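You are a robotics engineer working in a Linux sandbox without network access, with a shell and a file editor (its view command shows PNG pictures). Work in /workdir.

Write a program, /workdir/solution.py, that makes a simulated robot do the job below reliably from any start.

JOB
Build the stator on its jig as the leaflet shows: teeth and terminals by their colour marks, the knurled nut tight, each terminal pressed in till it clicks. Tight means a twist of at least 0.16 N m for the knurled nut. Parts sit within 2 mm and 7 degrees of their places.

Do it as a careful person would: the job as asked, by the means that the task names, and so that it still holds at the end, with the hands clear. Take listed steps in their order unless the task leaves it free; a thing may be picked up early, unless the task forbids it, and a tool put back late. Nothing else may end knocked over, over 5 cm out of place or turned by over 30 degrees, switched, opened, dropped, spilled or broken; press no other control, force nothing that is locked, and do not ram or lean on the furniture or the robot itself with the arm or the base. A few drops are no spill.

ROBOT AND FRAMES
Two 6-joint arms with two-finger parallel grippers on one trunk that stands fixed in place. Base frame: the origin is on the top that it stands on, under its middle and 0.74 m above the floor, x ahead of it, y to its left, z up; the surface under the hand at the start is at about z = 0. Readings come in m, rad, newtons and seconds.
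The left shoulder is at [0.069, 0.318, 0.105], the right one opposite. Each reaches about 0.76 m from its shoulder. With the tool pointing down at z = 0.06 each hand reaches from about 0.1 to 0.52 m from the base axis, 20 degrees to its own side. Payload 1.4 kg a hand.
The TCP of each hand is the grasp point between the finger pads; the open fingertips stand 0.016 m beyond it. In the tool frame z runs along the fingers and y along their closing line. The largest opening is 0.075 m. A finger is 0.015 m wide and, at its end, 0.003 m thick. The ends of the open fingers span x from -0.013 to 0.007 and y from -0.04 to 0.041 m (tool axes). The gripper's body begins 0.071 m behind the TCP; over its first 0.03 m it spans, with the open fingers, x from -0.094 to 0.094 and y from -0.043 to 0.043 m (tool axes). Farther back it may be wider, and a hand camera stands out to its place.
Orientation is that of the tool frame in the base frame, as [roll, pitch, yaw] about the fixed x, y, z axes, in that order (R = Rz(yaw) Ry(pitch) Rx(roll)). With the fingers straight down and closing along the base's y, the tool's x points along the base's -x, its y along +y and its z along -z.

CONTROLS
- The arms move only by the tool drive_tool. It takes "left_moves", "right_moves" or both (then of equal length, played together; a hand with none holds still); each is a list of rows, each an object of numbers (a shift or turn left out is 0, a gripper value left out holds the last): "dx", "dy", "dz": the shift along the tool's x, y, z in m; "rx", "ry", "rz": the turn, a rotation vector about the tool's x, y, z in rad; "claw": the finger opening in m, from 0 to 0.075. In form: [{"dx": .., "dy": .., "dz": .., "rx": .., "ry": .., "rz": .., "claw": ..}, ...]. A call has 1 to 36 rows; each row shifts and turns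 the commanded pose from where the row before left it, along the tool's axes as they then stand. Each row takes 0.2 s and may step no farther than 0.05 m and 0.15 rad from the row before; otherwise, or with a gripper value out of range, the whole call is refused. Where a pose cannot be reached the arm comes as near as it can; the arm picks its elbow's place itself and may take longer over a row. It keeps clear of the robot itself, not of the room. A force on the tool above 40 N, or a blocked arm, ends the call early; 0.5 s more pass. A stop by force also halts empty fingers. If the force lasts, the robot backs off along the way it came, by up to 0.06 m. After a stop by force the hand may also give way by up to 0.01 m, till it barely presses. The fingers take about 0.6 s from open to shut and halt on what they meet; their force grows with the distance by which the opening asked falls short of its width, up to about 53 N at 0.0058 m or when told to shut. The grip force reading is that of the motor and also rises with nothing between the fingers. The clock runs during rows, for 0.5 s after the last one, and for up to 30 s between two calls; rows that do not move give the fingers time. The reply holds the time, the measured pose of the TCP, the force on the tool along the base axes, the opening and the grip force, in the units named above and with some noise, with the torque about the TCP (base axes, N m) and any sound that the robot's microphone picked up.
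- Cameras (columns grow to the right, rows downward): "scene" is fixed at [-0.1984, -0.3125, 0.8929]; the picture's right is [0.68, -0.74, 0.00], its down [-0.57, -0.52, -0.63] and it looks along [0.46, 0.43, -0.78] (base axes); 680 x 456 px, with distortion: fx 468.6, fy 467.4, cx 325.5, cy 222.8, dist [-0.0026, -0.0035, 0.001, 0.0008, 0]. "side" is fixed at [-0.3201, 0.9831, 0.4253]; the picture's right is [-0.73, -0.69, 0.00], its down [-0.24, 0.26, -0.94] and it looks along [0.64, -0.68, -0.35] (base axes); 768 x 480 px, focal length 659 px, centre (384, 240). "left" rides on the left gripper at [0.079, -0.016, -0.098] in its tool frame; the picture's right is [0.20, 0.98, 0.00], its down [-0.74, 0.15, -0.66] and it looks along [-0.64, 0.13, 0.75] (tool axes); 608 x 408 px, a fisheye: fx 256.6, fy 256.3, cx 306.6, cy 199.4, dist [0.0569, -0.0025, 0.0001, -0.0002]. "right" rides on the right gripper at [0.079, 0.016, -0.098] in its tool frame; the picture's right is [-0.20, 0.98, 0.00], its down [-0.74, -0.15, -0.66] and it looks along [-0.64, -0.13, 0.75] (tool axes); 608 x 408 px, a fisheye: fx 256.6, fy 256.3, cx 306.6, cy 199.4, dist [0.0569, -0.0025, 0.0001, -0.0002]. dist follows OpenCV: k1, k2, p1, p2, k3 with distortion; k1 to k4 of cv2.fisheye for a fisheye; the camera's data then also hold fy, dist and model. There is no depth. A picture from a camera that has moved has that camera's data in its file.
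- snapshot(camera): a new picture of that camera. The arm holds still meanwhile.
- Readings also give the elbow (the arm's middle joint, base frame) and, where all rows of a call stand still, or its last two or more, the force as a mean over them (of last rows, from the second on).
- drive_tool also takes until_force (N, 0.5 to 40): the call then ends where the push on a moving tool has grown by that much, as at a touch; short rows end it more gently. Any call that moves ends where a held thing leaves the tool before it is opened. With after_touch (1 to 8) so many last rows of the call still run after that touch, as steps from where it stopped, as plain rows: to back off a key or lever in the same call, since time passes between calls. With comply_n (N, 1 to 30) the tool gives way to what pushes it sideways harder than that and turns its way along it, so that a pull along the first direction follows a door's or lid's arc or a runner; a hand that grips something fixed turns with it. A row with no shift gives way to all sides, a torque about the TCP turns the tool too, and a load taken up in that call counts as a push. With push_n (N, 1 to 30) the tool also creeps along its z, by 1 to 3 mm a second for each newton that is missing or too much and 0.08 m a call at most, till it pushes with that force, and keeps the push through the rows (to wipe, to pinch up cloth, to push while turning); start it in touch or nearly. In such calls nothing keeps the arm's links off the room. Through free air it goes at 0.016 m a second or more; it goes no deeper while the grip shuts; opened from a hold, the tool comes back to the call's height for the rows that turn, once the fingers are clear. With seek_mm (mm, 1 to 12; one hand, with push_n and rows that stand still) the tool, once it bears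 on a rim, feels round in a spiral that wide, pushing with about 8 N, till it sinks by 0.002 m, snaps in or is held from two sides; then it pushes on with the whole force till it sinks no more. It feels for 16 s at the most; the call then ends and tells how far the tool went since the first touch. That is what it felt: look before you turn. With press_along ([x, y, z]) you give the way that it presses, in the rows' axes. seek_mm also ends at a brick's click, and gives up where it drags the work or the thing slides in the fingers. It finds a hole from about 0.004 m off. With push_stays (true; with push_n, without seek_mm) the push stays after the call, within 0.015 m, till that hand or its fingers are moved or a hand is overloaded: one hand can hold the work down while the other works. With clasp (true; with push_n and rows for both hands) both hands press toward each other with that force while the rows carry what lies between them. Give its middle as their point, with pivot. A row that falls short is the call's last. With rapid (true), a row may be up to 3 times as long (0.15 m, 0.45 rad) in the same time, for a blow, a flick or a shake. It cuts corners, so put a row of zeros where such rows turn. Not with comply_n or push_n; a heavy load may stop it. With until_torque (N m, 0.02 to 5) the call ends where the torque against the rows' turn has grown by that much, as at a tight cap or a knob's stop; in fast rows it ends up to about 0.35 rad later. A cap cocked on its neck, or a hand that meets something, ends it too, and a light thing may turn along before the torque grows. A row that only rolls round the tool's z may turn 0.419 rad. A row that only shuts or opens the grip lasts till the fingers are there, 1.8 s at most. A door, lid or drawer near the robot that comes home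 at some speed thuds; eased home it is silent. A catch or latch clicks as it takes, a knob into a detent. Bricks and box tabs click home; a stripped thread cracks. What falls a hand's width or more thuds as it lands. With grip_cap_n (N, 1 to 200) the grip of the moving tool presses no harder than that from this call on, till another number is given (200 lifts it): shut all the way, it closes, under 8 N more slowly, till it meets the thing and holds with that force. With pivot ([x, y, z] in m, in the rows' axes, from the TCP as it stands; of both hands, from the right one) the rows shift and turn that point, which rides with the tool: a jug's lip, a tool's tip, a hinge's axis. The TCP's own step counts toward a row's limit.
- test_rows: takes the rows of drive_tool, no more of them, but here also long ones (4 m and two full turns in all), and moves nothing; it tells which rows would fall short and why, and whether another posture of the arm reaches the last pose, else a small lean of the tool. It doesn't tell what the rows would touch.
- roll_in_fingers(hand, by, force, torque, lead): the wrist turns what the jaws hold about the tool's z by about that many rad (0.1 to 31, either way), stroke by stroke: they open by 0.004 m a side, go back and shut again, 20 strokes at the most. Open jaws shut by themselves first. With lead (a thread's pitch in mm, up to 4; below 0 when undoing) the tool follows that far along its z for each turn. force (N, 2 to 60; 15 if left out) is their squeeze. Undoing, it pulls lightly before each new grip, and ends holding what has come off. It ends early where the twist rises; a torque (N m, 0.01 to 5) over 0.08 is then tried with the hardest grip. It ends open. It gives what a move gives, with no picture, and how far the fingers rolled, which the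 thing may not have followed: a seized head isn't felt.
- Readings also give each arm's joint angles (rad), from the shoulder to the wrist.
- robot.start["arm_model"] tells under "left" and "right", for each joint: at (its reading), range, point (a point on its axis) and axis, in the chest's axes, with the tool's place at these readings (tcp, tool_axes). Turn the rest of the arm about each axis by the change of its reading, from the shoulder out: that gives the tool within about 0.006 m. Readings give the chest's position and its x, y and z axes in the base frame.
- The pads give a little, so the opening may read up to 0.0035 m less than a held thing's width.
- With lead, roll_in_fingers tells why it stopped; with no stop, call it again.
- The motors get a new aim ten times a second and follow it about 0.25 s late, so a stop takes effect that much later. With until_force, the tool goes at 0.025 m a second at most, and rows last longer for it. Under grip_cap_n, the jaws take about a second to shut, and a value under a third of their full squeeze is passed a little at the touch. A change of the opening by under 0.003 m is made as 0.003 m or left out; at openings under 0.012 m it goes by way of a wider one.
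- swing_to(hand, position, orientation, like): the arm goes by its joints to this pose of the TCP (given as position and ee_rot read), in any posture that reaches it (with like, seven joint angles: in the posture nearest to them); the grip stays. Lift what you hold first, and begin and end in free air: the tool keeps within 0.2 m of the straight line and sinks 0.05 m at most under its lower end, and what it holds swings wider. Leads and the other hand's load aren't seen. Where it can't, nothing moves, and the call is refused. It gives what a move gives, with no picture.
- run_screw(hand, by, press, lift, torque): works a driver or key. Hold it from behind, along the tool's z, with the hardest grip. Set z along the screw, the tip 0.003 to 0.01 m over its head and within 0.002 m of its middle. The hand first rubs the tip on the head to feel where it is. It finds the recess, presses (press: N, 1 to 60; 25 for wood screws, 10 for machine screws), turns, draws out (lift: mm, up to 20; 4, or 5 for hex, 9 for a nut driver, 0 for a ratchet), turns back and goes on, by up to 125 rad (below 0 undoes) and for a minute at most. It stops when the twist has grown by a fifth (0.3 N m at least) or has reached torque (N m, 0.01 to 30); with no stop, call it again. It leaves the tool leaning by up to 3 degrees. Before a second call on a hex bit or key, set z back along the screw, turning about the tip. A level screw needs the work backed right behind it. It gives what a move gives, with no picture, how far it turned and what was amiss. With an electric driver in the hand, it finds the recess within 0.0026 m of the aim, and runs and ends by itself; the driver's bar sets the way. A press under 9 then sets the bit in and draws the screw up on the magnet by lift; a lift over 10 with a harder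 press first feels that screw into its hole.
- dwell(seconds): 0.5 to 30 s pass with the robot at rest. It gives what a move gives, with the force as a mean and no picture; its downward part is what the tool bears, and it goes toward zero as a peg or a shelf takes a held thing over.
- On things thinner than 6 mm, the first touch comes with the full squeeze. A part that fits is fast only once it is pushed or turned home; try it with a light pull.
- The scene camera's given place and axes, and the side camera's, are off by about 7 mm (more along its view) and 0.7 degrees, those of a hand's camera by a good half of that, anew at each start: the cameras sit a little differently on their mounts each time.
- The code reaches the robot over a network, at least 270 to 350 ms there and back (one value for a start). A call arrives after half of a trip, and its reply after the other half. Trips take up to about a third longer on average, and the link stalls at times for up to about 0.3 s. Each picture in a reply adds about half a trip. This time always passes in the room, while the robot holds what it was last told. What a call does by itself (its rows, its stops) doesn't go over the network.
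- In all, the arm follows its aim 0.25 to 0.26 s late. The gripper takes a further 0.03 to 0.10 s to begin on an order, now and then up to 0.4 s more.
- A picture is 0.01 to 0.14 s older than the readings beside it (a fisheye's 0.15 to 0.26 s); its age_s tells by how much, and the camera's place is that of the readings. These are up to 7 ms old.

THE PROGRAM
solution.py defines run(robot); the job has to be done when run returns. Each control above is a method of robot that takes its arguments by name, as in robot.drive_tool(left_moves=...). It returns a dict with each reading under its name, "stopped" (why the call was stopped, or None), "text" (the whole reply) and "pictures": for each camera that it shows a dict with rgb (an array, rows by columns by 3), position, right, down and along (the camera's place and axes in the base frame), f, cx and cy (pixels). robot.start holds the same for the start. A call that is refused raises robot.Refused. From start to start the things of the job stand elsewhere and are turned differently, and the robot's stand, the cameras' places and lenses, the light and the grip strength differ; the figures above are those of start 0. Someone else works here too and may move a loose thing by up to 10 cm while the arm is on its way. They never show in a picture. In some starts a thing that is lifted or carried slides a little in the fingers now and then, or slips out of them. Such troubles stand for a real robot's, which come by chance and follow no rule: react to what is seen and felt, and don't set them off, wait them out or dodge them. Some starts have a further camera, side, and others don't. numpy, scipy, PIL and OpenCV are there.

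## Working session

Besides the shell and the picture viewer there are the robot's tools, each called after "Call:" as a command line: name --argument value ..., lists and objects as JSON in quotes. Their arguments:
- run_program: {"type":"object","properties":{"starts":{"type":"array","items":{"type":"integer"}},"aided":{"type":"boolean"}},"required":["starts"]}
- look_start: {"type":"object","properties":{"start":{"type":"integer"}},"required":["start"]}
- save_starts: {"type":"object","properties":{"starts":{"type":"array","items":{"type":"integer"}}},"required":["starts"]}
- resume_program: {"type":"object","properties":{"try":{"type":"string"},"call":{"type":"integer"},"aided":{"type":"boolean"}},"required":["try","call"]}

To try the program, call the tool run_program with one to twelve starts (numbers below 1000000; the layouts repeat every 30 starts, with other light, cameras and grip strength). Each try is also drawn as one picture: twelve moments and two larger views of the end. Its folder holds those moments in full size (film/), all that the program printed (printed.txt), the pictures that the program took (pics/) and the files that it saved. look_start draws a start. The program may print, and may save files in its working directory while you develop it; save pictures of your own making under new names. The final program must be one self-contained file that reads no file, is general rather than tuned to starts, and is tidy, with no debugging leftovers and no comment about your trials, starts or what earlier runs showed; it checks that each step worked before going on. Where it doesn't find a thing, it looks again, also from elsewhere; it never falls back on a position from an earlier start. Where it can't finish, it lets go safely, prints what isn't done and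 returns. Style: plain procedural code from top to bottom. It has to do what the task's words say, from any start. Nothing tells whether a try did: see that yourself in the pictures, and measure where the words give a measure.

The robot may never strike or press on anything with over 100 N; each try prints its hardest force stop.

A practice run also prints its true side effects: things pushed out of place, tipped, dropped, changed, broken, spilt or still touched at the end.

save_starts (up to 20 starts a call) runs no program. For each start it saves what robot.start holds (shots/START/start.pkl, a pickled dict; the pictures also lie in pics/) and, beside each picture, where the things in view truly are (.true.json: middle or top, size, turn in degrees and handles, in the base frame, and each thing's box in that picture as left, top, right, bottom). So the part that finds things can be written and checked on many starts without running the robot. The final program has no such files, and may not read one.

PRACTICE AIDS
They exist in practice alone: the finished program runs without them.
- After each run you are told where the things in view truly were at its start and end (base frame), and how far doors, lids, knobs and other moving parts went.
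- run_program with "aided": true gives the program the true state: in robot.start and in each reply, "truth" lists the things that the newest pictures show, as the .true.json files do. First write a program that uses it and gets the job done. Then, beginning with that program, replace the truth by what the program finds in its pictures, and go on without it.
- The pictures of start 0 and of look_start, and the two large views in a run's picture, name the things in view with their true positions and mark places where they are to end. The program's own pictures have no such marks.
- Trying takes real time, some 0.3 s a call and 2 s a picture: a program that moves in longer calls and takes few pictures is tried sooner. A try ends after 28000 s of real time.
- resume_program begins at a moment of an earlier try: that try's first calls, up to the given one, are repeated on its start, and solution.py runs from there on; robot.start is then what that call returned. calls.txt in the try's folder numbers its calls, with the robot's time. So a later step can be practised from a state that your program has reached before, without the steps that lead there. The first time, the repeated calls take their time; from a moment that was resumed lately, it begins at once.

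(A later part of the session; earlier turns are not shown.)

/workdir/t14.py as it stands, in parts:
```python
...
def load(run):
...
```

```bash
cd /workdir; cat src/f_motion.py src/h_planning.py
```

```text
# ---------------------------------------------------------------- keeping clear

THINGS = []       # the parts of the job
FIXTURES = []     # what else stands on the table
ARM = {hand: dict(opening=0.075, holds=None, grip=None, sag=np.zeros(6), way=np.zeros(6), push=0.0) for hand in SIDE}
FINGER = shape(fingers(0.0, [TIP])[:1], 4 * MM), shape(fingers(0.0, [ROOT])[:1], 9 * MM)
FINGER_BALLS = np.concatenate([np.c_[points, np.full(len(points), radius)] for part, radius in zip(FINGER, (0, 2 * MM))
                               for points in (part['edges'][:, 0], part['skin'], part['corners'][0])])
PALM_BALLS = np.r_[grid([-0.078, -0.045, -0.012], [-0.028, 0, 0.028], [-0.076], [0.023]),
                   [[-0.044, 0, -0.12, 0.036], [0.035, 0, -0.125, 0.02], [0.083, 0.012, -0.103, 0.026], [0.083, -0.012, -0.103, 0.026]]]


def body(solids, pose):
    return dict(model=shape(solids, 10 * MM), pose=pose)


def hand_balls(opening, rough=False):
    finger = FINGER_BALLS[::6] + [0, 0, 0, 3 * MM] if rough else FINGER_BALLS
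    finger = finger + [0, opening / 2, 0, 0]
    return np.r_[finger, finger * [1, -1, 1, 1], PALM_BALLS]


def true_links(hand, q):
    return [foot_error(hand, ERROR[hand]) @ frame for frame in links(hand, q + ERROR[hand][:6])]


def link_balls(frames):
    """Balls along the upper arm (the first five), the forearm and the wrist."""
    shoulder, elbow, pitch, wrist, _ = frames
    points = [apply(shoulder, grid([0], [0], np.linspace(0, 0.264, 5))), apply(elbow, grid(np.linspace(0.06, 0.2, 3), [0], [0.05])),
              apply(pitch, grid([0], [0], [0, -0.04])), apply(wrist, np.zeros((1, 3)))]
    return np.concatenate(points, -2), np.r_[[0.04] * 8, 0.048, 0.048, 0.045]


def gap_to(bodies, points, radii=0.0, enough=0.03):
    """For each set of balls (sets x balls x 3), its least distance from the bodies."""
    radii = np.broadcast_to(radii, points.shape[:2])
    gap = np.full(points.shape[:2], enough)
    low, high = (points - radii[..., None]).min((0, 1)) - enough, (points + radii[..., None]).max((0, 1)) + enough
    for other in bodies:
        corners = apply(other['pose'], np.concatenate(other['model']['corners']))
        if (corners.min(0) > high).any() or (corners.max(0) < low).any():
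            continue
        near = np.maximum(corners.min(0) - points, points - corners.max(0)).max(-1) < np.minimum(gap + radii, radii + enough)
        planes = other['model']['planes']
        depth = apply(inv(other['pose']), points[near]) @ planes[..., :3].reshape(-1, 3).T + planes[..., 3].ravel()
        gap[near] = np.minimum(gap[near], depth.reshape(-1, *planes.shape[:2]).max(2).min(1) - radii[near])
    return gap.min(1)


def surroundings(*without):
    held = [arm['holds'] for arm in ARM.values()]
    return FIXTURES + [t for t in THINGS if t['pose'] is not None and not any(t is other for other in (*held, *without))]


def clearance(hand, q, opening, bodies, load=None, rough=False, floor=0.0):
    """For each posture, how near the arm, the hand and its load come to the bodies, the table and the arm itself."""
    frames, balls = true_links(hand, q), hand_balls(opening, rough)
    arm, arm_radii = link_balls(frames)
    if load is not None:
        balls = np.r_[np.c_[load, np.zeros(len(load))], balls]
    points, radii = np.concatenate([apply(frames[-1], balls[:, :3]), arm[:, 5:]], 1), np.r_[balls[:, 3], arm_radii[5:]]
    palm = slice(-len(PALM_BALLS) - 6, -6)
    own = norm(points[:, palm, None] - arm[:, None, :5], axis=-1) - radii[palm, None] - arm_radii[:5]
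    return np.min([gap_to(bodies, points, radii), (points[..., 2] - radii).min(1) - floor, own.min((1, 2))], axis=0)


def other_hand(hand):
    return 'left' if hand == 'right' else 'right'


def gap_between_arms(hand, q):
    sets = []
    for name, joints in ((hand, q), (other_hand(hand), ARM[other_hand(hand)]['aim'][None])):
        frames = true_links(name, joints)
        arm, radii = link_balls(frames)
        tool = apply(frames[-1], np.array([[-0.04, 0, -0.07], [0.08, 0, -0.1], [0, 0, 0.01]]))
        sets.append((np.concatenate([arm, tool], 1), np.r_[radii, 0.08, 0.03, 0.06]))
    (mine, my_radii), (theirs, their_radii) = sets
    return (norm(mine[:, :, None] - theirs[0], axis=-1) - my_radii[:, None] - their_radii).min((1, 2))


def load_points(hand):
    thing = ARM[hand]['holds']
    return None if thing is None else apply(ARM[hand]['grip'], thing['model']['outer'])


# ---------------------------------------------------------------- moving

ROW_KEYS = ('dx', 'dy', 'dz', 'rx', 'ry', 'rz')
OVER_TEETH, OVER_ALL = 0.072, 0.13
CRUISE = dict(height=OVER_ALL)    # the hands travel above things that may have been moved or not seen yet
FRICTION = 0.0043                 # the angle by which a moving joint trails its aim
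STIFFNESS = np.array([80, 80, 80, 10, 10, 10])    # of the joints, in N m per rad


class Mishap(Exception):
    """A step went otherwise than planned and has to be planned anew."""


def read_joints(reply, hand):
    T = shift(*reply[hand + '_position'])
    T[:3, :3] = Rotation.from_euler('xyz', reply[hand + '_ee_rot']).as_matrix()
    return inverse(hand, T)


def note(reply, hand, guided=False):
    """Take in a reply. After a stop, or a move that the robot guided itself, its command is only roughly known."""
    arm = ARM[hand]
    arm.update(joints=read_joints(reply, hand), width=reply[hand + '_grip_width'], reply=reply)
    if guided or reply.get('stopped') or 'out of reach' in reply.get('text', ''):
        arm.update(aim=arm['joints'], sent=arm['joints'], push=0.0, adrift=True)
    if arm['holds'] and arm['opening'] == 0 and arm['width'] < 3 * MM:
        thing, arm['holds'] = arm['holds'], None
        thing.update(pose=None, near=here(hand)[:3, 3])
        raise Mishap(f"the {thing['name']} has slipped out of the fingers")
    return reply


def here(hand):
    return tool_pose(hand, ARM[hand]['joints'])


def send(robot, hand, rows, **options):
    for first in range(0, len(rows), 36):
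        reply = note(robot.drive_tool(**{hand + '_moves': rows[first:first + 36]}, **options), hand)
        if reply['stopped']:
            break
    return reply


def drive(robot, hand, postures, opening=None, touching=False, push=0.0, **options):
    """Drive through these postures, one a row, making up for the joints' sag and friction. In free air the sag is measured anew.
    push: how hard the held thing is pressed down meanwhile; it is built up or let off before the move."""
    arm, aims = ARM[hand], [ARM[hand]['sent']]
    ramp = np.linspace(arm['push'], push, 1 + int(np.ceil(abs(push - arm['push']) / 4)))[1:]
    postures = np.clip(np.r_[np.tile(arm['aim'], (len(ramp), 1)), postures], LOW + 0.01, HIGH - 0.01)
    steps = np.diff(np.r_[[arm['joints']], postures], axis=0)
    steps[0] *= np.abs(steps[0]) > 0.0012
    for posture, step, force in zip(postures, steps, np.r_[ramp, np.full(len(postures), push)]):
        arm['way'] = np.clip(arm['way'] + step / 0.0008, -1, 1)
        lead = FRICTION * arm['way'] - arm['sag'] + (force * pressing(hand, posture) if force else 0)
        aims.append(np.clip(posture + lead, LOW + 0.002, HIGH - 0.002))
    poses = forward(hand, np.array(aims))
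    rows = [dict(zip(ROW_KEYS, map(float, step))) for step in untwist(inv(poses[:-1]) @ poses[1:])] + [dict(dx=0.0)]
    if opening is not None:
        rows[0]['claw'] = arm['opening'] = float(opening)
    arm.update(aim=postures[-1], sent=aims[-1], push=push)
    reply = send(robot, hand, rows, **options)
    SPY.servo.append((hand, touching, arm['holds'] and arm['holds']['kind'], arm['aim'], arm['sent'], arm['joints'], arm['way'], arm['sag'], steps[-3:], np.abs(steps).sum(0)))
    if not touching and not len(ramp):
        arm['sag'] = arm['sag'] + (arm['joints'] - arm['aim']) * (1.0 if np.abs(steps).sum() > 0.3 else 0.6)
    return reply


def pressing(hand, q):
    """How far each joint's command has to lead to press the held thing straight down with one newton."""
    heights = (tool_pose(hand, q + 1e-5 * np.eye(7, 6)) @ ARM[hand]['grip'])[:, 2, 3]
    return (heights[6] - heights[:6]) / 1e-5 / STIFFNESS


def anchor(robot, hand):
    """Give the robot's command a known pose again."""
    arm = ARM[hand]
    aim = np.clip(arm['joints'] - arm['sag'], LOW + 0.01, HIGH - 0.01)
    T = forward(hand, aim)
    try:
        note(robot.swing_to(hand=hand, position=T[:3, 3].tolist(), orientation=Rotation.from_matrix(T[:3, :3]).as_euler('xyz').tolist(),
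                            like=[float(q) for q in arm['reply'][hand + '_joint angles']]), hand)
        arm.update(aim=arm['joints'], sent=aim, adrift=False)
    except robot.Refused:
        pass


def timed(hand, path, speed):
    """Postures along a fine path, a row's time apart, setting off and arriving gently."""
    poses = forward(hand, path)
    steps = untwist(inv(poses[:-1]) @ poses[1:])
    rows = np.maximum(norm(steps[:, :3], axis=1) / (0.2 * speed), norm(steps[:, 3:], axis=1) / min(0.14, 1.2 * speed))
    rows = np.r_[0, np.cumsum(rows + 1e-9)]
    count = int(np.ceil(rows[-1] + 1.2))
    pace = np.minimum(np.minimum(np.arange(count) + 1, count - np.arange(count) - 0.3) / 2, 1)
    while pace.sum() < rows[-1]:
        pace = np.insert(pace, len(pace) // 2, 1)
    return np.stack([np.interp(np.cumsum(pace) / pace.sum() * rows[-1], rows, q) for q in path.T], 1)


def through(corners, step=0.05):
    """A fine path through these postures, straight in the joints."""
    legs = [np.linspace(a, b, 2 + int(np.abs((b - a) * [1, 1, 1, 0.7, 0.7, 0.4]).max() / step))[1:] for a, b in zip(corners, corners[1:])]
    return np.concatenate([corners[:1]] + legs)


def perches(hand, q):
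    """A posture and ever higher ones above it, drawn in and leaning out as far as need be."""
    T, found = forward(hand, q), [q]
    outward = rz(-SIDE[hand] * q[0])
    radius = (inv(foot(hand) @ outward) @ T)[0, 3]
    for rise, pull in ((0.025, 0.0), (0.05, 0.1), (0.08, 0.3), (0.11, 0.6), (0.15, 1.0)):
        place = shift(*T[:3, 3]) @ outward @ shift((0.27 - radius) * pull, 0, rise)
        options = inverse(hand, place @ ry(-np.arange(0, 1.2, 0.06)) @ inv(shift(*T[:3, 3]) @ outward) @ T)
        found += list(options[slack(options) > 0.03][:1])
    return found


def route(hand, goal, opening):
    """The shortest way to a posture that keeps clear of everything, else the widest one."""
    start, bodies, load = ARM[hand]['aim'], surroundings(), load_points(hand)
    ups, downs = perches(hand, start), perches(hand, goal)
    underside = hand_balls(opening, True)[:, :3] if load is None else np.r_[hand_balls(opening, True)[:, :3], load]
    best = (-np.inf, None)
    for i, j in sorted(grid(range(len(ups)), range(len(downs))).tolist(), key=lambda pair: sum(pair) + 0.3 * max(pair)):
        path = through(np.array([start, ups[i], downs[j], goal]))
        tools = tool_pose(hand, path)
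        from_ends, heights = tools[:, None, :3, 3] - tools[[0, -1], :3, 3], apply(tools, underside)[..., 2].min(1)
        margin = 0.2 * (heights + 5 * MM - np.minimum(CRUISE['height'], (heights[[0, -1]] + 0.6 * norm(from_ends[..., :2], axis=2)).min(1))).min()
        if margin > best[0]:
            gaps = np.minimum(clearance(hand, path, opening, bodies, load, True, -0.005), gap_between_arms(hand, path))
            margin = min(margin, (gaps - np.minimum(0.02, (gaps[[0, -1]] + 0.15 * norm(from_ends, axis=2)).min(1) - 2 * MM)).min())
            best = max(best, (margin, path), key=lambda way: way[0])
        if best[0] >= 0:
            break
    return best[1], best[0]


def travel(robot, hand, goal, opening=None, speed=0.22):
    """Go to a posture through free air. False if the arm doesn't get there."""
    for _ in range(3):
        if ARM[hand]['adrift']:
            anchor(robot, hand)
        path, _ = route(hand, goal, max(ARM[hand]['opening'], opening or 0))
        reply = drive(robot, hand, timed(hand, path, speed), opening)
        dbg('   travel', hand, round(_ * 1e3, 1), mm(inv(forward(hand, goal)) @ forward(hand, ARM[hand]['joints'])), (ARM[hand]['sag'] * 1e3).round())
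        if norm((forward(hand, ARM[hand]['joints']) - forward(hand, goal))[:3, 3]) < 0.012 and not reply['stopped']:
            return True
    return False


def glide(robot, hand, *poses, speed=0.08, **options):
    """Move the tool in short straight lines through these true poses."""
    corners = np.array([ARM[hand]['aim']] + [joints_for(hand, T) for T in poses])
    corners = corners[np.isfinite(corners).all(1)]
    path = [corners[:1]]
    for a, b in zip(forward(hand, corners), forward(hand, corners[1:])):
        path.append(inverse(hand, a @ twist(np.outer(untwist(inv(a) @ b), np.linspace(0.1, 1, 10)))))
    path = np.concatenate(path)
    path = np.clip(path[np.isfinite(path).all(1)], LOW + 0.002, HIGH - 0.002)
    return drive(robot, hand, timed(hand, path, speed) if len(path) > 1 else path, **options)


def home_in(robot, hand, pose, within=0.7 * MM, tries=3, speed=0.05, point=(0.0, 0.0, 0.01)):
    """Move to a pose and correct till a point in the tool frame has come to rest near enough to its place."""
    for _ in range(tries):
        glide(robot, hand, pose, speed=speed)
        miss = apply(here(hand), np.array(point)) - apply(pose, np.array(point))
        dbg('   home', (miss * 1e3).round(1))
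        if norm(miss * [1, 1, 0.6]) < within:
            break
    return norm(miss)


def set_opening(robot, hand, opening):
    ARM[hand]['opening'] = opening
    return send(robot, hand, [dict(claw=float(opening)), dict(dx=0.0)])


def look(robot, hand):
    picture = robot.snapshot(camera=hand)['pictures'][hand]
    view = make_view(hand, picture, ARM[hand]['width'])
    ARM[hand]['joints'] = view['joints']
    return view


def posture(hand, heading, radius, height, lean):
    """The tool at a heading (outward is positive) and distance from the arm's foot, leaning out."""
    return inverse(hand, foot(hand) @ rz(heading * SIDE[hand]) @ shift(radius, 0, height) @ ry(-lean) @ DOWN)


def park(robot, hand):
    goal = posture(hand, 0.9, 0.24, 0.2, 0.3)
    if np.abs(goal - ARM[hand]['aim']).max() > 0.05:
        travel(robot, hand, goal)


# ---------------------------------------------------------------- grips, and which hand takes a thing where

HOVER = 0.025
ELBOW_ROOM = 0.012    # how much wider than a thing the fingers open to take it
TOOTH_FACES = [(0, 0, 0.0127, 0.01, 0.0255), (np.pi, 0, 0.0087, 0.012, 0.0146),    # turn, offset, top, depth and width of a hold on each side
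               (np.pi / 2, 0.002, 0.0127, 0.017, 0.0214), (-np.pi / 2, 0.002, 0.0127, 0.017, 0.0214)]
PAD = np.array([(x, 0, 15.7 - up) for up in range(30) for x in np.arange(6.7, -4.2 - 0.92 * up, -0.9)]) * MM


def pinch(places, degrees, depth, width, cost=0.0, best=15, final=True):
    """Grips that reach depth down from the top of each place and close along its y, tilted about that line."""
    tilts = np.radians(degrees)
    turned = DOWN @ ry(-tilts)
    pads = apply(turned, PAD)
    lowest = pads[..., 2].min(1)
    aside = np.average(pads[..., 0], 1, pads[..., 2] < lowest[:, None] + depth)
    tools = compose(places, shift(-aside, 0, -depth - lowest) @ turned)
    costs = np.resize(cost + 0.4 * (tilts - np.radians(best)) ** 2, len(tools))
    return [dict(tool=tool, width=width, cost=c, final=final) for tool, c in zip(tools, costs)]


def list_grips(kind):
    """The ways to hold a kind of thing; only the final ones will do to build it in."""
    tilts, both = np.arange(-20, 55, 10), rz(around(2))
    if kind == 'tooth':
        head = shift(z=0.0605)
        return (pinch(head @ rz(np.pi / 2) @ both, np.arange(-5, 40, 10), 0.0095, 0.0129)
                + pinch(head @ rz(np.pi / 2) @ both, [-50, -40, -30, -20, 45, 55, 65], 0.0105, 0.0129, final=False)
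                + pinch(head @ both, np.arange(-55, 70, 10), 0.0105, 0.0143, 0.1, final=False)
                + [grip for up, x, top, depth, width in TOOTH_FACES
                   for grip in pinch(shift(x, 0, 0.036) @ rz(up) @ ry(np.pi / 2) @ shift(z=top) @ both, np.arange(-50, 55, 10), depth, width, 0.15, final=False)])
    if kind == 'sleeve':
        return (pinch(both @ shift(0.074, 0, 0.03), tilts, 0.02, 0.014) + pinch(both @ shift(0.074, 0, 0.03) @ rz(np.pi), tilts, 0.02, 0.014)
                + pinch(compose(rz(around(12)) @ shift(0, 0.0558, 0.03), both), tilts, 0.02, 0.0063, 0.1, final=False))
    if kind == 'mandrel':
        return pinch(shift(z=0.0645) @ rz(around(12)), tilts, 0.011, 0.0228)
    if kind == 'board':
        return pinch(shift(z=0.0153) @ rz(around(24)), tilts, 0.0105, 0.0362)
    if kind == 'nut':
        return pinch(shift(z=0.0204) @ rz(around(12)), [0], 0.013, 0.0292, best=0) + pinch(shift(z=0.0204) @ rz(around(12)), tilts, 0.013, 0.0292, final=False)
    belly = shift(-0.006, 0, 0.0175) @ ry(-np.pi / 2)
    return (pinch(belly @ rz(np.pi), np.arange(40, 62, 5), 0.0105, 0.012, best=50) + pinch(belly, np.arange(-40, -28, 5), 0.0105, 0.012, best=-40)
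            + pinch(belly @ both, np.arange(-10, 35, 10), 0.0105, 0.012, final=False))


def usable_grips(thing):
    """The grips at which the hand touches the thing with its pads alone, as arrays."""
    model = thing['model']
    if 'grips' not in model:
        grips = [g for g in list_grips(thing['kind']) for balls in [np.r_[hand_balls(g['width'] + 3 * MM), hand_balls(g['width'] + ELBOW_ROOM + 3 * MM)]]
                 if gap_to([dict(model=model, pose=inv(g['tool']))], balls[None, :, :3], balls[:, 3])[0] > 0]
        model['grips'] = {key: np.array([g[key] for g in grips]) for key in grips[0]}
    return model['grips']


def ease(q):
    """How far a posture is from the joints' limits and from the stretched arm."""
    return np.minimum(slack(q), np.nan_to_num(q[..., 2] - 0.42, nan=-1.0))


def free_spots(thing, count=45):
    """Poses, spread over the table, in which a thing could be set down for a while."""
    cells = grid(np.arange(0.13, 0.47, 0.015), JIG['pose'][1, 3] + np.arange(-0.5, 0.5, 0.015), [0.005])
    radius = norm(thing['model']['hull'][:, :2], axis=1).max() + (0.04 if thing['kind'] in ('tooth', 'terminal') else 0.015)
    room = gap_to(surroundings(thing), cells[:, None], enough=radius + 0.02) - radius
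    cells, room = cells[room > min(0, room.max() - 0.01)], room[room > min(0, room.max() - 0.01)]
    chosen = [room.argmax()]
    while len(chosen) < min(count, len(cells)):
        chosen.append((norm(cells[:, None] - cells[chosen], axis=2).min(1) + room).argmax())
    rests = [lying(0, 0.006, anchor=0.017) if thing['kind'] == 'terminal' else np.eye(4)]
    if thing['kind'] == 'tooth' and not is_upright(thing['pose']):
        rests.append(max((lying(*side) for side in TOOTH_SIDES), key=lambda rest: rest[2, :3] @ thing['pose'][2, :3]))
    return compose(shift(*cells[chosen, :2].T), compose(rz(around(12)), np.array(rests)))


def reach_costs(hand, ways, grips):
    """The cost of each grip at each place (poses on the way there, the place itself last), and the postures."""
    q = joints_for(hand, ways[:, :, None] @ grips['tool'])
    room = ease(q).min(1)
    return np.where(room > 0.03, grips['cost'] / 2 + 0.4 * np.clip(1 - room / 0.2, 0, 1) ** 2, np.inf), q


def crowding(hand, q, widths, bodies, least):
    """The cost of coming near to other things with the hand in these postures (steps x grips x joints)."""
    gaps = np.zeros(len(widths))
    for width in set(widths):
        these = widths == width
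        gaps[these] = clearance(hand, q[:, these].reshape(-1, 6), width, bodies, floor=-0.01).reshape(len(q), -1).min(0)
    return np.where(gaps > least, 0.6 * np.clip(1 - (gaps - least) / 0.008, 0, 1) ** 2, np.inf)


def plan(things, goals, lead_in, hands=tuple(SIDE)):
    """The first carry on the cheapest way to bring one of these like things to one of the goals, by way of the table if need be."""
    grips, hover = usable_grips(things[0]), shift(z=np.array([HOVER, HOVER / 2, 0]))
    for stops in (np.zeros((0, 4, 4)), None):
        stops = free_spots(min(things, key=lambda t: t['pose'][2, 2])) if stops is None else stops
        rests = np.r_[[t['pose'] for t in things], stops]
        ways = np.r_[hover @ rests[:, None], [[goal @ lead_in, hover[0] @ goal, goal] for goal in goals]]
        places, ends = ways[:, -1, :3, 3], np.arange(len(ways)) >= len(rests)
        costs, postures = map(np.array, zip(*[reach_costs(hand, ways, grips) for hand in SIDE]))
        costs[:, ends] += np.where(grips['final'], 0, np.inf) + np.array([0 if hand in hands else np.inf for hand in SIDE])[:, None, None]
        costs += np.array([0.5 * norm(places - foot(hand)[:3, 3], axis=1) for hand in SIDE])[..., None]
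        for i, thing in enumerate(things):
            costs[:, i] += 0.7 * thing['failures']
            for h, g in thing['shunned']:
                costs[h, i, g] += 1.5
        checked = set()
        while (steps := cheapest_chain(costs, ends, len(things))):
            thing, fresh = things[steps[0][1]], {(h, node) for h, a, b, _ in steps for node in (a, b)} - checked
            if not fresh:
                h, _, node, g = steps[0]
                if len(steps) == 1 and steps_cost(costs, steps) > 2.2 and not len(stops):
                    break
                return dict(thing=thing, hand=list(SIDE)[h], grip=(h, g), tool=grips['tool'][g], width=grips['width'][g], room=ELBOW_ROOM,
                            target=ways[node, -1], goal=node - len(rests) if ends[node] else None)
            for h, node in fresh:
                usable = np.isfinite(costs[h, node])
                costs[h, node, usable] += crowding(list(SIDE)[h], postures[h, node][:, usable], grips['width'][usable] + ELBOW_ROOM * (not ends[node]),
                                                   surroundings(thing), -0.5 * MM if ends[node] else 1.5 * MM)
            checked |= fresh
    return None


def steps_cost(costs, steps):
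    return sum(costs[h, a, g] + costs[h, b, g] for h, a, b, g in steps)


def cheapest_chain(costs, ends, starts):
    """Carries (hand, from, to, grip) from one of the first places to an end; costs are by hand, place and grip."""
    to_go = np.where(ends, 0.0, np.inf)
    for _ in range(4):
        onward = (costs + to_go[:, None])[:, starts:]
        total = 1 + costs + onward.min(1, keepdims=True)
        to_go = np.where(ends, 0.0, total.min((0, 2)))
    node, steps = to_go[:starts].argmin(), []
    while np.isfinite(to_go[node]) and not ends[node] and len(steps) < 5:
        h, g = np.unravel_index(total[:, node].argmin(), total[:, node].shape)
        steps.append((h, node, starts + onward[h, :, g].argmin(), g))
        node = steps[-1][2]
    return steps
```

```bash
cd /workdir; cat src/i_handling.py src/j_building.py
```

```text
# ---------------------------------------------------------------- taking and putting down

def lose(thing):
    thing.update(pose=None, near=middle(thing), fitted=False)


def search(robot, views=()):
    """Look again for the things whose places aren't known: first from nearby, then all over the table."""
    lost = [t for t in THINGS if t['pose'] is None]
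    spots = [t['near'] for t in lost if t['near'] is not None]
    centre, views = (spots[0] if spots else JIG['pose'][:3, 3]), list(views)
    stations = [(hand, posture(hand, heading + np.random.uniform(-0.15, 0.15), *place)) for hand in SIDE for heading, *place in SWEEP]
    stations.sort(key=lambda s: norm(apply(forward(*s) @ mount(s[0]), np.array([0, 0, 0.25])) - centre))
    CRUISE['height'] = OVER_ALL
    for group, patch in ((stations[:4], (centre[:2], (0.17, 0.17))), (stations[4:], (JIG['pose'][:2, 3], TABLE))):
        for hand, goal in sorted(group, key=lambda s: (s[0], s[1][0])):
            park(robot, other_hand(hand))
            travel(robot, hand, goal, 0.075)
            views.append(look(robot, hand))
        find_things(views, *patch)
        dbg('search', [(t['name'], t['pose'] is not None and middle(t).round(3), round(t['merit'], 2)) for t in lost])
        if all(t['pose'] is not None for t in lost if t['near'] is not None) and spots:
            break
    for thing in lost:
        thing['near'] = None
    CRUISE['height'] = OVER_TEETH


def inspect(robot, hand, thing, unsure=0.005):
    """Look at a resting thing from close by and bring its pose up to date."""
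    view, before = look(robot, hand), thing['pose']
    view['free'] = view['open']
    support, share = settle(thing, [view], unsure, True)
    dbg('inspect', thing['name'], support, share, mm(inv(before) @ thing['pose']))
    if support < 0.2 or share < 0.5:
        lose(thing)
        raise Mishap(f"the {thing['name']} isn't where it was seen")


def built_in(*without):
    return [(t['model'], t['pose']) for t in THINGS if t['fitted'] and not any(t is other for other in without)]


def regard_load(hand, view, unsure=1.0):
    """Measure how the thing lies in the fingers. False if it doesn't look as it should."""
    arm = ARM[hand]
    model, pose = arm['holds']['model'], view['tool'] @ arm['grip']
    spread, pads = np.array([0.0015, 0.0006, 0.0015, 0.012, 0.05, 0.015]), view['tool'] @ shift(z=0.011)
    fits = [fit(model, pose, [view], spread * size, pads, built_in()) for size in (unsure, 3.0)]
    shares = agreement(model, np.array([pose for pose, _ in fits]), [view])[0]
    best = np.argmax([support + 0.4 * share + bonus for (_, support), share, bonus in zip(fits, shares, (0.05, 0))])
    dbg('load', best, np.round([f[1] for f in fits], 2), shares.round(2), mm(inv(pose) @ fits[best][0]))
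    arm['grip'] = inv(view['tool']) @ fits[best][0]
    return fits[best][1] > 0.15


def held(hand):
    return here(hand) @ ARM[hand]['grip']


def carry(robot, hand, *poses, **options):
    """Move the held thing through these poses."""
    return glide(robot, hand, *[pose @ inv(ARM[hand]['grip']) for pose in poses], **options)


def pick(robot, step):
    """Take a thing as planned and lift it."""
    hand, thing, arm = step['hand'], step['thing'], ARM[step['hand']]
    opening, planned = step['width'] + step['room'], thing['pose']
    park(robot, other_hand(hand))
    travel(robot, hand, joints_for(hand, shift(z=HOVER) @ planned @ step['tool']), opening)
    inspect(robot, hand, thing)
    if norm(apply(thing['pose'], thing['model']['hull']) - apply(planned, thing['model']['hull']), axis=1).max() > 0.012:
        raise Mishap(f"the {thing['name']} lies otherwise than it seemed")
    grasp = thing['pose'] @ step['tool']
    home_in(robot, hand, shift(z=0.6 * HOVER) @ grasp, 2 * MM)
    home_in(robot, hand, grasp, 1.0 * MM)
    inspect(robot, hand, thing, 0.002)
    off = untwist(inv(here(hand)) @ thing['pose'] @ step['tool'])
    dbg('grip off', mm(twist(off)))
    set_opening(robot, hand, 0.0)
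    dbg('shut', arm['width'], arm['reply'][hand + '_grip_force'])
    if abs(arm['width'] + 1 * MM - step['width']) > 3.5 * MM:
        set_opening(robot, hand, opening)
        glide(robot, hand, shift(z=HOVER) @ grasp)
        thing['shunned'].append(step['grip'])
        raise Mishap(f"the fingers missed the {thing['name']}")
    arm.update(holds=thing, grip=twist(off * [1, 0, 1, 0, 1, 0]) @ inv(step['tool']))
    glide(robot, hand, shift(z=HOVER) @ grasp, speed=0.06)
    regard_load(hand, look(robot, hand))


def let_go(robot, hand, widen=0.009):
    """Take the load off the arm, open the fingers and rise from the thing."""
    arm = ARM[hand]
    glide(robot, hand, here(hand), speed=0.03, touching=True)
    arm['holds']['pose'], arm['holds'] = held(hand), None
    set_opening(robot, hand, arm['width'] + 1 * MM + widen)
    glide(robot, hand, shift(z=HOVER) @ here(hand), speed=0.06)


def put_down(robot, hand, target):
    """Lower the held thing till the table bears it, and let go."""
    arm, thing = ARM[hand], ARM[hand]['holds']
    travel(robot, hand, joints_for(hand, shift(z=HOVER) @ target @ inv(arm['grip'])))
    regard_load(hand, look(robot, hand))
    carry(robot, hand, shift(z=0.006) @ target, speed=0.05)
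    for depth in (0.003, 0.006, 0.009):
        carry(robot, hand, shift(z=-depth) @ target, speed=0.025, touching=True)
        dbg('down', mm(shift(*-target[:3, 3]) @ held(hand) @ inv(shift(*-target[:3, 3]) @ target)))
        if (held(hand) - target)[2, 3] + depth > 2 * MM:
            break
    let_go(robot, hand)
    thing['pose'] = shift(*(thing['pose'] - target)[:3, 3]) @ target
    inspect(robot, hand, thing)
# ---------------------------------------------------------------- building in

BOARD_PLACE = shift(z=0.0767)


def in_hand(hand, view):
    return [(ARM[hand]['holds']['model'], view['tool'] @ ARM[hand]['grip'])] if ARM[hand]['holds'] else []


def locate(hand, view, goal):
    """A goal as this picture shows it, going by the jig's marks."""
    seen, support = fit(MARK_SPOTS, JIG['pose'], [view], [0.002, 0.002, 0.002, 0.006, 0.006, 0.008], goal, built_in() + in_hand(hand, view))
    dbg('locate', support, mm(inv(goal) @ seen @ inv(JIG['pose']) @ goal))
    return seen @ inv(JIG['pose']) @ goal if support > 0.15 else goal


def work_in(robot, hand, goal, rim, lean, aside):
    """Bring the held thing down to its goal: leaning, so that one edge dips in first, then sideways, and then upright.
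    rim: the height at which it meets its counterpart. aside: where it begins. Gives how high it stays above the goal."""
    def height():
        return (inv(goal) @ held(hand))[2, 3]

    grip, lean = ARM[hand]['grip'], twist([0, 0, 0, -lean[1], lean[0], 0])
    home_in(robot, hand, goal @ shift(*aside, rim + 0.005) @ lean @ inv(grip), speed=0.03, point=grip[:3, 3])
    for along in (0.0, 0.004, 0.008):
        carry(robot, hand, goal @ shift(*aside - along * unit(aside), rim - 0.0035) @ lean, speed=0.015, touching=True)
        dbg('   rim', mm(inv(goal @ shift(z=rim)) @ held(hand)), ARM[hand]['reply'][hand + '_ft_force'])
        if height() < rim - 0.0018:
            break
    else:
        return rim
    for z in np.linspace(rim, -0.0035, 2 + int(rim / 0.012))[1:]:
        carry(robot, hand, goal @ shift(z=z), speed=0.02, touching=True)
        dbg('   at', round(z * 1e3, 1), mm(inv(goal) @ held(hand)), ARM[hand]['reply'][hand + '_ft_force'])
        if height() > max(z + 0.006, 0.003):
            break
    return height()


def fit_tooth(robot, hand, goal):
    beside = [(inv(goal) @ pose)[1, 3] for _, pose in built_in() if norm(pose[:3, 3] - goal[:3, 3]) < 0.025]
    for attempt in range(6):
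        view = look(robot, hand)
        if not regard_load(hand, view, 0.5) and not attempt:
            return False
        seen = locate(hand, view, goal)
        if not attempt:
            carry(robot, hand, seen @ shift(0.02, 0, 0.015), seen @ shift(0.004, 0, 0.015), speed=0.04)
        toward = np.array([1.0, (-1 if sum(beside) > 0.01 else 1) * (-1) ** (attempt // 2) * (0.5 if len(beside) > 1 else 0.85)])
        if work_in(robot, hand, seen, 0.0086, 0.06 * toward, -toward * MM) < 2 * MM:
            return True
        carry(robot, hand, shift(z=0.005) @ held(hand), seen @ shift(0.002, 0, 0.015), speed=0.03)
    return False


def fit_round(robot, hand, goal, rim, lean, aside, find=locate, seated=0.0035):
    """Slide a round part into or over its counterpart; aside is below 0 for one that goes inside."""
    for attempt in range(6):
        view = look(robot, hand)
        regard_load(hand, view)
        seen = find(hand, view, goal)
        if not attempt:
            home_in(robot, hand, seen @ shift(z=rim + 0.018) @ inv(ARM[hand]['grip']), 2 * MM, point=ARM[hand]['grip'][:3, 3])
            view = look(robot, hand)
            regard_load(hand, view)
            seen = find(hand, view, goal)
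        toward = (rz(attempt * 2.4) @ inv(goal) @ foot(hand))[:2, 3]
        if work_in(robot, hand, seen, rim, -lean * unit(toward), -aside * unit(toward)) < seated:
            return True
        carry(robot, hand, shift(z=0.005) @ held(hand), seen @ shift(z=rim + 0.008), speed=0.03)
    return False


def part_named(name):
    return next(t for t in THINGS if t['name'] == name)


def fit_sleeve(robot, hand, goal):
    return fit_round(robot, hand, goal, 0.0396, 0.025, 1 * MM)


def fit_mandrel(robot, hand, goal):
    return fit_round(robot, hand, goal, 0.0396, 0.035, -1 * MM)


def fit_board(robot, hand, goal):
    return fit_round(robot, hand, goal, 0.013, 0.04, 0.5 * MM)


def regard_board(hand, view):
    """Measure the board against the jig's marks. Gives its place and its pose as this picture shows them."""
    board, home = part_named('board'), JIG['pose'] @ BOARD_PLACE
    place = locate(hand, view, home)
    turned = place @ inv(home) @ board['pose'] @ rz(around(72))
    guess = turned[(agreement(board['model'], turned, [view])[0] + 0.03 * np.eye(72)[0]).argmax()]
    others = [(model, place @ inv(home) @ pose) for model, pose in built_in(board)] + in_hand(hand, view)
    seen, support = fit(board['model'], guess, [view], [0.0015, 0.0015, 0.0003, 0.001, 0.001, 0.04], guess, others)
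    dbg('board', support, mm(inv(place) @ seen), truths())
    if support < 0.15:
        return place, place @ inv(home) @ board['pose']
    riders = [t for t in THINGS if t['fitted'] and t['kind'] in ('nut', 'terminal')]
    for thing in riders + [board]:
        thing['pose'] = home @ inv(place) @ seen @ inv(board['pose']) @ thing['pose']
    return place, seen


def locate_on_board(hand, view, goal):
    on_board = inv(part_named('board')['pose']) @ goal
    return regard_board(hand, view)[1] @ on_board


def fit_nut(robot, hand, goal):
    return fit_round(robot, hand, goal, 0.0065, 0.04, 0.5 * MM, locate_on_board)


def fit_terminal(robot, hand, goal):
    arm = ARM[hand]
    if not fit_round(robot, hand, goal, 0.007, 0.0, 0.5 * MM, locate_on_board, 0.005):
        return False
    checkpoint('terminal in socket')
    robot.loud = True
    start = held(hand)
    for push in (6, 10, 14, 18, 22, 26, 30):
        reply = carry(robot, hand, start, touching=True, push=push)
        view = look(robot, hand)
        dbg('press', push, mm(inv(start) @ held(hand)), reply['text'].split('chest axes')[1][60:], truths(('terminal', 'board')))
    carry(robot, hand, start, touching=True)
    robot.loud = False
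    return True
```

```bash
cd /workdir; cat src/k_nut.py src/l_job.py dev/spy.py dev/main.py dev/showlog.py sl.py
```

```text
# ---------------------------------------------------------------- tightening the nut

PITCH, THREAD = 1.25 * MM, 7.5 * MM
STROKE = 1.7                   # how far the hand turns to either side
NUT_SEAT = shift(z=0.0153)     # on the board
NUT_HOLD = pinch(shift(z=0.0204)[None], [8], 0.0105, 0.0292)[0]['tool']


def round_nut(hand, seat, angle):
    """The tool's pose at the nut, turned clockwise by this angle from its middle position."""
    return shift(*seat[:3, 3]) @ rz(np.arctan2(*(inv(foot(hand)) @ seat)[[1, 0], 3]) - angle) @ NUT_HOLD


def board_error():
    """How far the board lies from its place, and how far it is turned."""
    off = untwist(inv(JIG['pose'] @ BOARD_PLACE) @ part_named('board')['pose'])
    return norm(off[:2]), off[5]


def swivel(robot, hand, angle, **options):
    """Turn the hand about the nut to this angle."""
    arm = ARM[hand]
    angles = np.linspace(arm['swivel'], angle, 2 + int(abs(angle - arm['swivel']) / 0.12))[1:]
    arm['swivel'] = angle
    return drive(robot, hand, joints_for(hand, round_nut(hand, arm['seat'], angles)), **options)


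def reach_nut(robot, hand, angle):
    """Bring the open hand round the nut."""
    arm = ARM[hand]
    arm.update(seat=part_named('board')['pose'] @ NUT_SEAT, swivel=angle)
    park(robot, other_hand(hand))
    travel(robot, hand, joints_for(hand, shift(z=HOVER) @ round_nut(hand, arm['seat'], angle)), 0.042)
    arm['seat'] = regard_board(hand, look(robot, hand))[1] @ NUT_SEAT
    glide(robot, hand, round_nut(hand, arm['seat'], angle), speed=0.04)


def grip_nut(robot, hand, angle):
    """Take the nut with the hand at this angle. Gives how high it stands over its seat."""
    arm, nut = ARM[hand], part_named('nut')
    if angle != arm['swivel']:
        swivel(robot, hand, angle)
    view = look(robot, hand)
    seat = regard_board(hand, view)[1] @ NUT_SEAT
    over = inv(part_named('board')['pose'] @ NUT_SEAT) @ nut['pose']
    seen, support = fit(nut['model'], seat @ shift(z=over[2, 3]), [view], [0.0005, 0.0005, 0.002, 0, 0, 0])
    dbg('nut', support, mm(inv(seat) @ seen))
    if support < 0.15:
        raise Mishap('the nut is not on its stud')
    height = (inv(seat) @ seen)[2, 3]
    nut['pose'], arm['seat'] = part_named('board')['pose'] @ NUT_SEAT @ shift(z=height), seen @ shift(z=-height)
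    home_in(robot, hand, round_nut(hand, arm['seat'], angle), 1.2 * MM)
    set_opening(robot, hand, 0.0)
    arm.update(holds=nut, grip=inv(here(hand)) @ arm['seat'] @ shift(z=height))
    return height


def release_nut(robot, hand):
    drive(robot, hand, ARM[hand]['aim'][None], touching=True)
    drive(robot, hand, ARM[hand]['joints'][None], touching=True)
    ARM[hand]['holds'] = None
    set_opening(robot, hand, 0.042)


def run_down(robot, hand):
    """Screw the nut down to just short of its seat. A push keeps the loose mandrel from turning along."""
    to_go, turned = THREAD / PITCH * 2 * np.pi - 0.4, board_error()[1]
    for _ in range(24):
        height = grip_nut(robot, hand, -STROKE)
        to_go = max(to_go, (height - 1.5 * MM) / PITCH * 2 * np.pi)
        if to_go <= 0 or abs(board_error()[1] - turned) > 0.15:
            return
        turned, stroke = board_error()[1], min(to_go, 2 * STROKE)
        swivel(robot, hand, stroke - STROKE, touching=True, push=15.0)
        to_go -= stroke
        release_nut(robot, hand)
    grip_nut(robot, hand, -STROKE)


def draw_up(robot, hand):
    """Turn the gripped nut on in small steps under a firm push, till the mandrel's friction on the jig gives way and the board follows.
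    That takes 0.0085 N m for each newton that the mandrel bears. False if the stroke ends first."""
    arm, angles = ARM[hand], [board_error()[1]] * 2
    while arm['swivel'] < STROKE:
        reply = swivel(robot, hand, arm['swivel'] + 0.07, touching=True, push=28.0)
        regard_board(hand, look(robot, hand))
        angles.append(board_error()[1])
        dbg('   draw', arm['swivel'], reply[hand + '_ft_force'], reply[hand + '_moment'][2], mm(inv(round_nut(hand, arm['seat'], arm['swivel'])) @ here(hand)))
        if np.sin(angles[-3] - angles[-1]) > 0.07:
            return reply[hand + '_ft_force'][2] > 18
    return False


def board_is_true(share=1.0):
    aside, turned = board_error()
    return aside < 0.8 * MM * share and abs(turned) < 0.014 * share


def true_board(robot, hand):
    """With the tight nut in the fingers, turn and shift the board to its place, easing the mandrel's weight off the jig."""
    arm = ARM[hand]
    swivel(robot, hand, np.clip(arm['swivel'] + board_error()[1], -STROKE, STROKE), touching=True)
    for _ in range(6):
        place, seen = regard_board(hand, look(robot, hand))
        if board_is_true(0.5) or abs(board_error()[1]) > 0.15:
            break
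        off = untwist(inv(seen) @ place) * [1, 1, 0, 0, 0, 1]
        glide(robot, hand, seen @ twist(off) @ inv(seen) @ tool_pose(hand, arm['aim']), speed=0.02, touching=True, push=-2.0)
    release_nut(robot, hand)
    regard_board(hand, look(robot, hand))


def tighten_nut(robot):
    hand = 'left' if JIG['pose'][1, 3] > 0 else 'right'
    reach_nut(robot, hand, -STROKE)
    run_down(robot, hand)
    checkpoint('run down')
    for _ in range(6):
        tight = draw_up(robot, hand)
        if tight:
            break
        release_nut(robot, hand)
        grip_nut(robot, hand, -STROKE)
    for _ in range(4):
        true_board(robot, hand)
        if board_is_true():
            break
        grip_nut(robot, hand, -board_error()[1] / 2)
    else:
        release_nut(robot, hand)
    glide(robot, hand, shift(z=HOVER) @ here(hand), speed=0.06)
    part_named('nut')['tight'] = tight
    checkpoint('tight')
    return tight


# ---------------------------------------------------------------- the job

def bring(robot, name, goals, lead_in, build_in):
    """Bring one thing of this name to one of the goals and build it in; that goal is struck off. False if it can't be done."""
    for _ in range(14):
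        try:
            if any(t['pose'] is None and t['near'] is not None for t in THINGS):
                search(robot)
            things = [t for t in THINGS if t['name'] == name and not t['fitted'] and t['pose'] is not None]
            if not things:
                search(robot)
                continue
            step = plan(things, goals, lead_in)
            if step is None:
                dbg('NO PLAN', name)
                return False
            hand, thing = step['hand'], step['thing']
            dbg('PLAN', hand, name, middle(thing).round(3), 'up' if is_upright(thing['pose']) else 'lying', int(step['grip'][1]), step['goal'], step['target'][:3, 3].round(3))
            pick(robot, step)
            if step['goal'] is None:
                put_down(robot, hand, step['target'])
                continue
            travel(robot, hand, joints_for(hand, step['target'] @ lead_in @ inv(ARM[hand]['grip'])))
            if build_in(robot, hand, step['target']):
                let_go(robot, hand)
                thing.update(pose=goals.pop(step['goal']), fitted=True)
                checkpoint('fitted ' + name)
                return True
            dbg('FAILED')
            return False
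        except Mishap as mishap:
            print(mishap)
            dbg('MISHAP', mishap)
    return False


def run_job(robot):
    for colour in (RED, YELLOW, BLUE):
        goals = [JIG['pose'] @ rz(angle) @ shift(0.039, 0, 0.0154) for angle in POCKET_ANGLES[MARK_COLOURS == colour]]
        goals = [g for g in goals if not any(t['fitted'] and norm(t['pose'] - g) < 0.01 for t in THINGS)]
        while goals:
            if not bring(robot, COLOUR_NAMES[colour] + ' tooth', goals, shift(0.025, 0, 0.025), fit_tooth):
                return
    jig, board = JIG['pose'], part_named('board')
    for name, goals, lead_in, build_in in (
            ('sleeve', jig @ rz(np.pi / 2 + around(2)) @ shift(z=0.024), shift(z=0.064), fit_sleeve),
            ('mandrel', jig @ rz(around(12)) @ shift(z=0.024), shift(z=0.064), fit_mandrel),
            ('board', [jig @ BOARD_PLACE @ rz(0.06)], shift(z=0.042), fit_board)):
        if not part_named(name)['fitted'] and not bring(robot, name, list(goals), lead_in, build_in):
            return
    if not part_named('nut')['fitted'] and not bring(robot, 'nut', list(board['pose'] @ NUT_SEAT @ shift(z=THREAD) @ rz(around(12))), shift(z=0.025), fit_nut):
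        return
    if not part_named('nut').get('tight') and not tighten_nut(robot):
        return
    for colour in (BLUE, YELLOW, RED):
        name = COLOUR_NAMES[colour] + ' terminal'
        if not part_named(name)['fitted'] and not bring(robot, name, list(board['pose'] @ SOCKETS[colour] @ shift(z=0.0045) @ rz(around(24))), shift(z=0.025), fit_terminal):
            return
import pickle, time, os, json
np.set_printoptions(precision=4, suppress=True, linewidth=200)
_LOG=open('debug.txt','w',buffering=1)
def dbg(*a):
    print(f'[{SPY.n}]',*[round(float(x),3) if isinstance(x,(float,np.floating)) else x for x in a],file=_LOG)
def mm(T):
    v=untwist(T); return f"({' '.join(f'{x*1e3:.1f}' for x in v[:3])} | {' '.join(f'{x:.1f}' for x in np.degrees(v[3:]))})"
class Spy:
    def __init__(s,robot):
        global SPY; SPY=s
        s.r=robot; s.start=robot.start; s.Refused=robot.Refused; s.n=0; s.log=[]; s.servo=[]; s.last=robot.start; s.loud=False; s.truth=None
    def __getattr__(s,name):
        def call(**k):
            r=getattr(s.r,name)(**k); s.n+=1
            if name=='snapshot':
                h=k['camera']; s.log.append(dict(h=h,pic=r['pictures'][h],truth=r.get('truth'),r=s.last,name='',n=s.n,state=state())); s.truth=r.get('truth')
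            else:
                if 't' in r: s.last=r
                extra={a:b for a,b in r.items() if not a.startswith(('left_','right_','chest')) and 'joints allow' not in a and a not in ('t','text','pictures','truth') and b is not None}
                if extra or s.loud:
                    h=k.get('hand') or ('left' if 'left_moves' in k else 'right')
                    dbg('  call',name,h,{a:b for a,b in k.items() if 'moves' not in a},'t',r.get('t'),'F',r.get(h+'_ft_force'),'w',r.get(h+'_grip_width'),extra)
            return r
        return call
def state():
    return dict(n=SPY.n,t=SPY.last.get('t'),ERROR={h:e.copy() for h,e in ERROR.items()},WHITE=dict(WHITE),LENS=dict(LENS),jig=JIG['pose'],
        things=[{k:v for k,v in t.items() if k!='model'} for t in THINGS],leaflet=LEAFLET['pose'],
        arm={h:dict(a,reply=None,holds=None if a['holds'] is None else [t is a['holds'] for t in THINGS].index(True)) for h,a in ARM.items()})
def restore(S):
    ERROR.update(S['ERROR']); WHITE.update(S['WHITE']); LENS.update(S['LENS']); JIG['pose']=S['jig']; LEAFLET['pose']=S['leaflet']
    if not THINGS: list_things()
    for t,u in zip(THINGS,S['things']): t.update(u)
    FIXTURES[:]=robot_fixtures()+[JIG,LEAFLET]; CRUISE['height']=OVER_TEETH
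    for h,a in S['arm'].items(): ARM[h].update(a,holds=None if a['holds'] is None else THINGS[a['holds']])
def checkpoint(name):
    pickle.dump(state(),open(f'ck_{SPY.n}.pkl','wb')); dbg('== checkpoint',name,'t',SPY.last.get('t'))
def resumed():
    """state of the run that is being resumed, if any: the checkpoint whose arm postures match"""
    import glob
    if SPY.start.get('t',9)<1: return False
    r=SPY.r.dwell(seconds=0.5); best=(9,None,None)
    for f in sorted(glob.glob('/workdir/runs/*/ck_*.pkl')):
        S=pickle.load(open(f,'rb'))
        d=sum(np.abs(read_joints(r,h)-S['arm'][h]['joints']).sum() for h in SIDE)+0.01*abs(S.get('t',r['t']-5)-r['t'])
        if d<best[0]: best=(d,f,S)
    S=best[2]; restore(S); SPY.n=S['n']+1; SPY.last=r; dbg('resumed',best[:2])
    for h in SIDE:
        ARM[h].setdefault('sent',ARM[h]['aim']); ARM[h].setdefault('adrift',False); note(r,h)
    return True
def save_log(): pickle.dump(SPY.log,open('log.pkl','wb')); pickle.dump(SPY.servo,open('servo.pkl','wb'))
def truths(names=('nut','board','mandrel')):
    T=SPY.truth or []
    T=T['things'] if isinstance(T,dict) else T
    return ' '.join(f"{t['name'].split()[-1 if 'terminal' not in t['name'] else 0]}{t['centre']}{t['yaw']:.0f}/{t['tilt']}" for t in T if any(n in t['name'] for n in names))
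def run(robot):
    robot=Spy(robot)
    try:
        if not resumed():
            survey(robot); checkpoint('survey')
            dbg('missing',[t['name'] for t in THINGS if t['pose'] is None])
        run_job(robot)
    except Exception:
        import traceback; dbg(traceback.format_exc())
    finally:
        dbg('END t',SPY.last.get('t')); save_log()
exec(open('/workdir/dev/lib.py').read())
exec(open('/workdir/dev/spy.py').read().replace("open('debug.txt','w',buffering=1)","sys.stdout"))
class SPY: n=0; last={}
def load_log(run):
    import glob
    run=glob.glob('/workdir/runs/'+run+'*')[0] if not run.startswith('/') else run
    return {e['n']:e for e in pickle.load(open(run+'/log.pkl','rb'))}
def view_of(e):
    restore(e['state']); h=e['h']; v=make_view(h,e['pic'],e['r'][h+'_grip_width']); ARM[h]['joints']=v['joints']; return v
def overlay(v,scale=1.0,items=None):
    im=cv2.resize(np.clip(v['image'][...,::-1],0,255).astype(np.uint8),None,fx=scale,fy=scale,interpolation=cv2.INTER_CUBIC)
    h=v['hand']
    if items is None:
        items=[(t['model'],v['tool']@ARM[h]['grip'] if t is ARM[h]['holds'] else t['pose']) for t in THINGS if t['pose'] is not None]
    for model,pose in items:
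        P=outline(model,(inv(pose)@v['camera'])[:3,3])[0]
        for p in pixels(v,apply(pose,P)):
            x,y=np.round((p+0.5)*scale-0.5).astype(int)
            if 0<=x<im.shape[1] and 0<=y<im.shape[0]: im[y,x]=(0,255,0)
    return im
def sheet(ims,cols,name='v/a.png'):
    while len(ims)%cols: ims.append(ims[0]*0)
    cv2.imwrite(name,np.vstack([np.hstack(ims[i:i+cols]) for i in range(0,len(ims),cols)]))
# sl.py run n n n [-c crop] [-p plain]
exec(open('/workdir/dev/showlog.py').read())
a=[x for x in sys.argv[1:] if not x.startswith('-')]; L=load_log(a[0]); ims=[]
for n in a[1:]:
    v=view_of(L[int(n)]); it=[] if '-p' in sys.argv else None
    im=overlay(v,2.0,it)[130:600,330:890] if '-c' in sys.argv else overlay(v,1.0,it)[:330]
    im=np.ascontiguousarray(im); cv2.putText(im,n,(5,15),0,0.5,(255,255,255)); ims.append(im)
sheet(ims,min(len(ims),2))
```

```bash
cd /workdir; ls runs/004_start0/pics | head -40; ls runs/024_start2; ls shots | head -40; python3 - <<'E'
import json
T=json.load(open('/workdir/shots/2/pics/000_scene.true.json')) if False else None
import glob
f=sorted(glob.glob('/workdir/shots/2/**/*.true.json',recursive=True)); print(f)
T=json.load(open(f[0]))
T=T['things'] if isinstance(T,dict) else T
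for t in T:
    if 'tooth' not in t['name']: print(t)
E
```

```text
000_left.json
000_left.png
000_right.json
000_right.png
000_scene.json
000_scene.png
000_side.json
000_side.png
003_left.json
003_left.png
007_left.json
007_left.png
009_left.json
009_left.png
011_left.json
011_left.png
014_left.json
014_left.png
016_left.json
016_left.png
018_left.json
018_left.png
021_left.json
021_left.png
023_left.json
023_left.png
calls.txt
ck_473.pkl
ck_512.pkl
ck_618.pkl
ck_645.pkl
ck_688.pkl
ck_706.pkl
ck_766.pkl
ck_784.pkl
ck_864.pkl
ck_882.pkl
debug.txt
film
film.png
log.pkl
pics
printed.txt
servo.pkl
solution.py
0
1
10
11
12
13
14
15
16
17
18
19
2
20
21
22
23
24
25
26
27
28
29
3
4
5
6
7
8
9
['/workdir/shots/2/pics/000_left.true.json', '/workdir/shots/2/pics/000_right.true.json', '/workdir/shots/2/pics/000_scene.true.json', '/workdir/shots/2/pics/000_side.true.json']
{'name': 'stator sleeve', 'centre': [0.358, 0.463, 0.015], 'size': [0.172, 0.118, 0.03], 'yaw': -155.0, 'tilt': 0, 'foot_top_z': [0.0, 0.03], 'box': [416, 11, 559, 216]}
{'name': 'centring mandrel', 'centre': [0.405, 0.308, 0.041], 'size': [0.059, 0.059, 0.083], 'yaw': -67.0, 'tilt': 0, 'foot_top_z': [0.0, 0.083], 'box': [277, 101, 367, 197]}
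{'name': 'connection board', 'centre': [0.522, -0.323, 0.008], 'size': [0.094, 0.094, 0.015], 'yaw': -111.0, 'tilt': 0, 'foot_top_z': [0.0, 0.015]}
{'name': 'knurled nut', 'centre': [0.354, -0.222, 0.01], 'size': [0.03, 0.03, 0.02], 'yaw': -104.0, 'tilt': 0, 'foot_top_z': [0.0, 0.02]}
```

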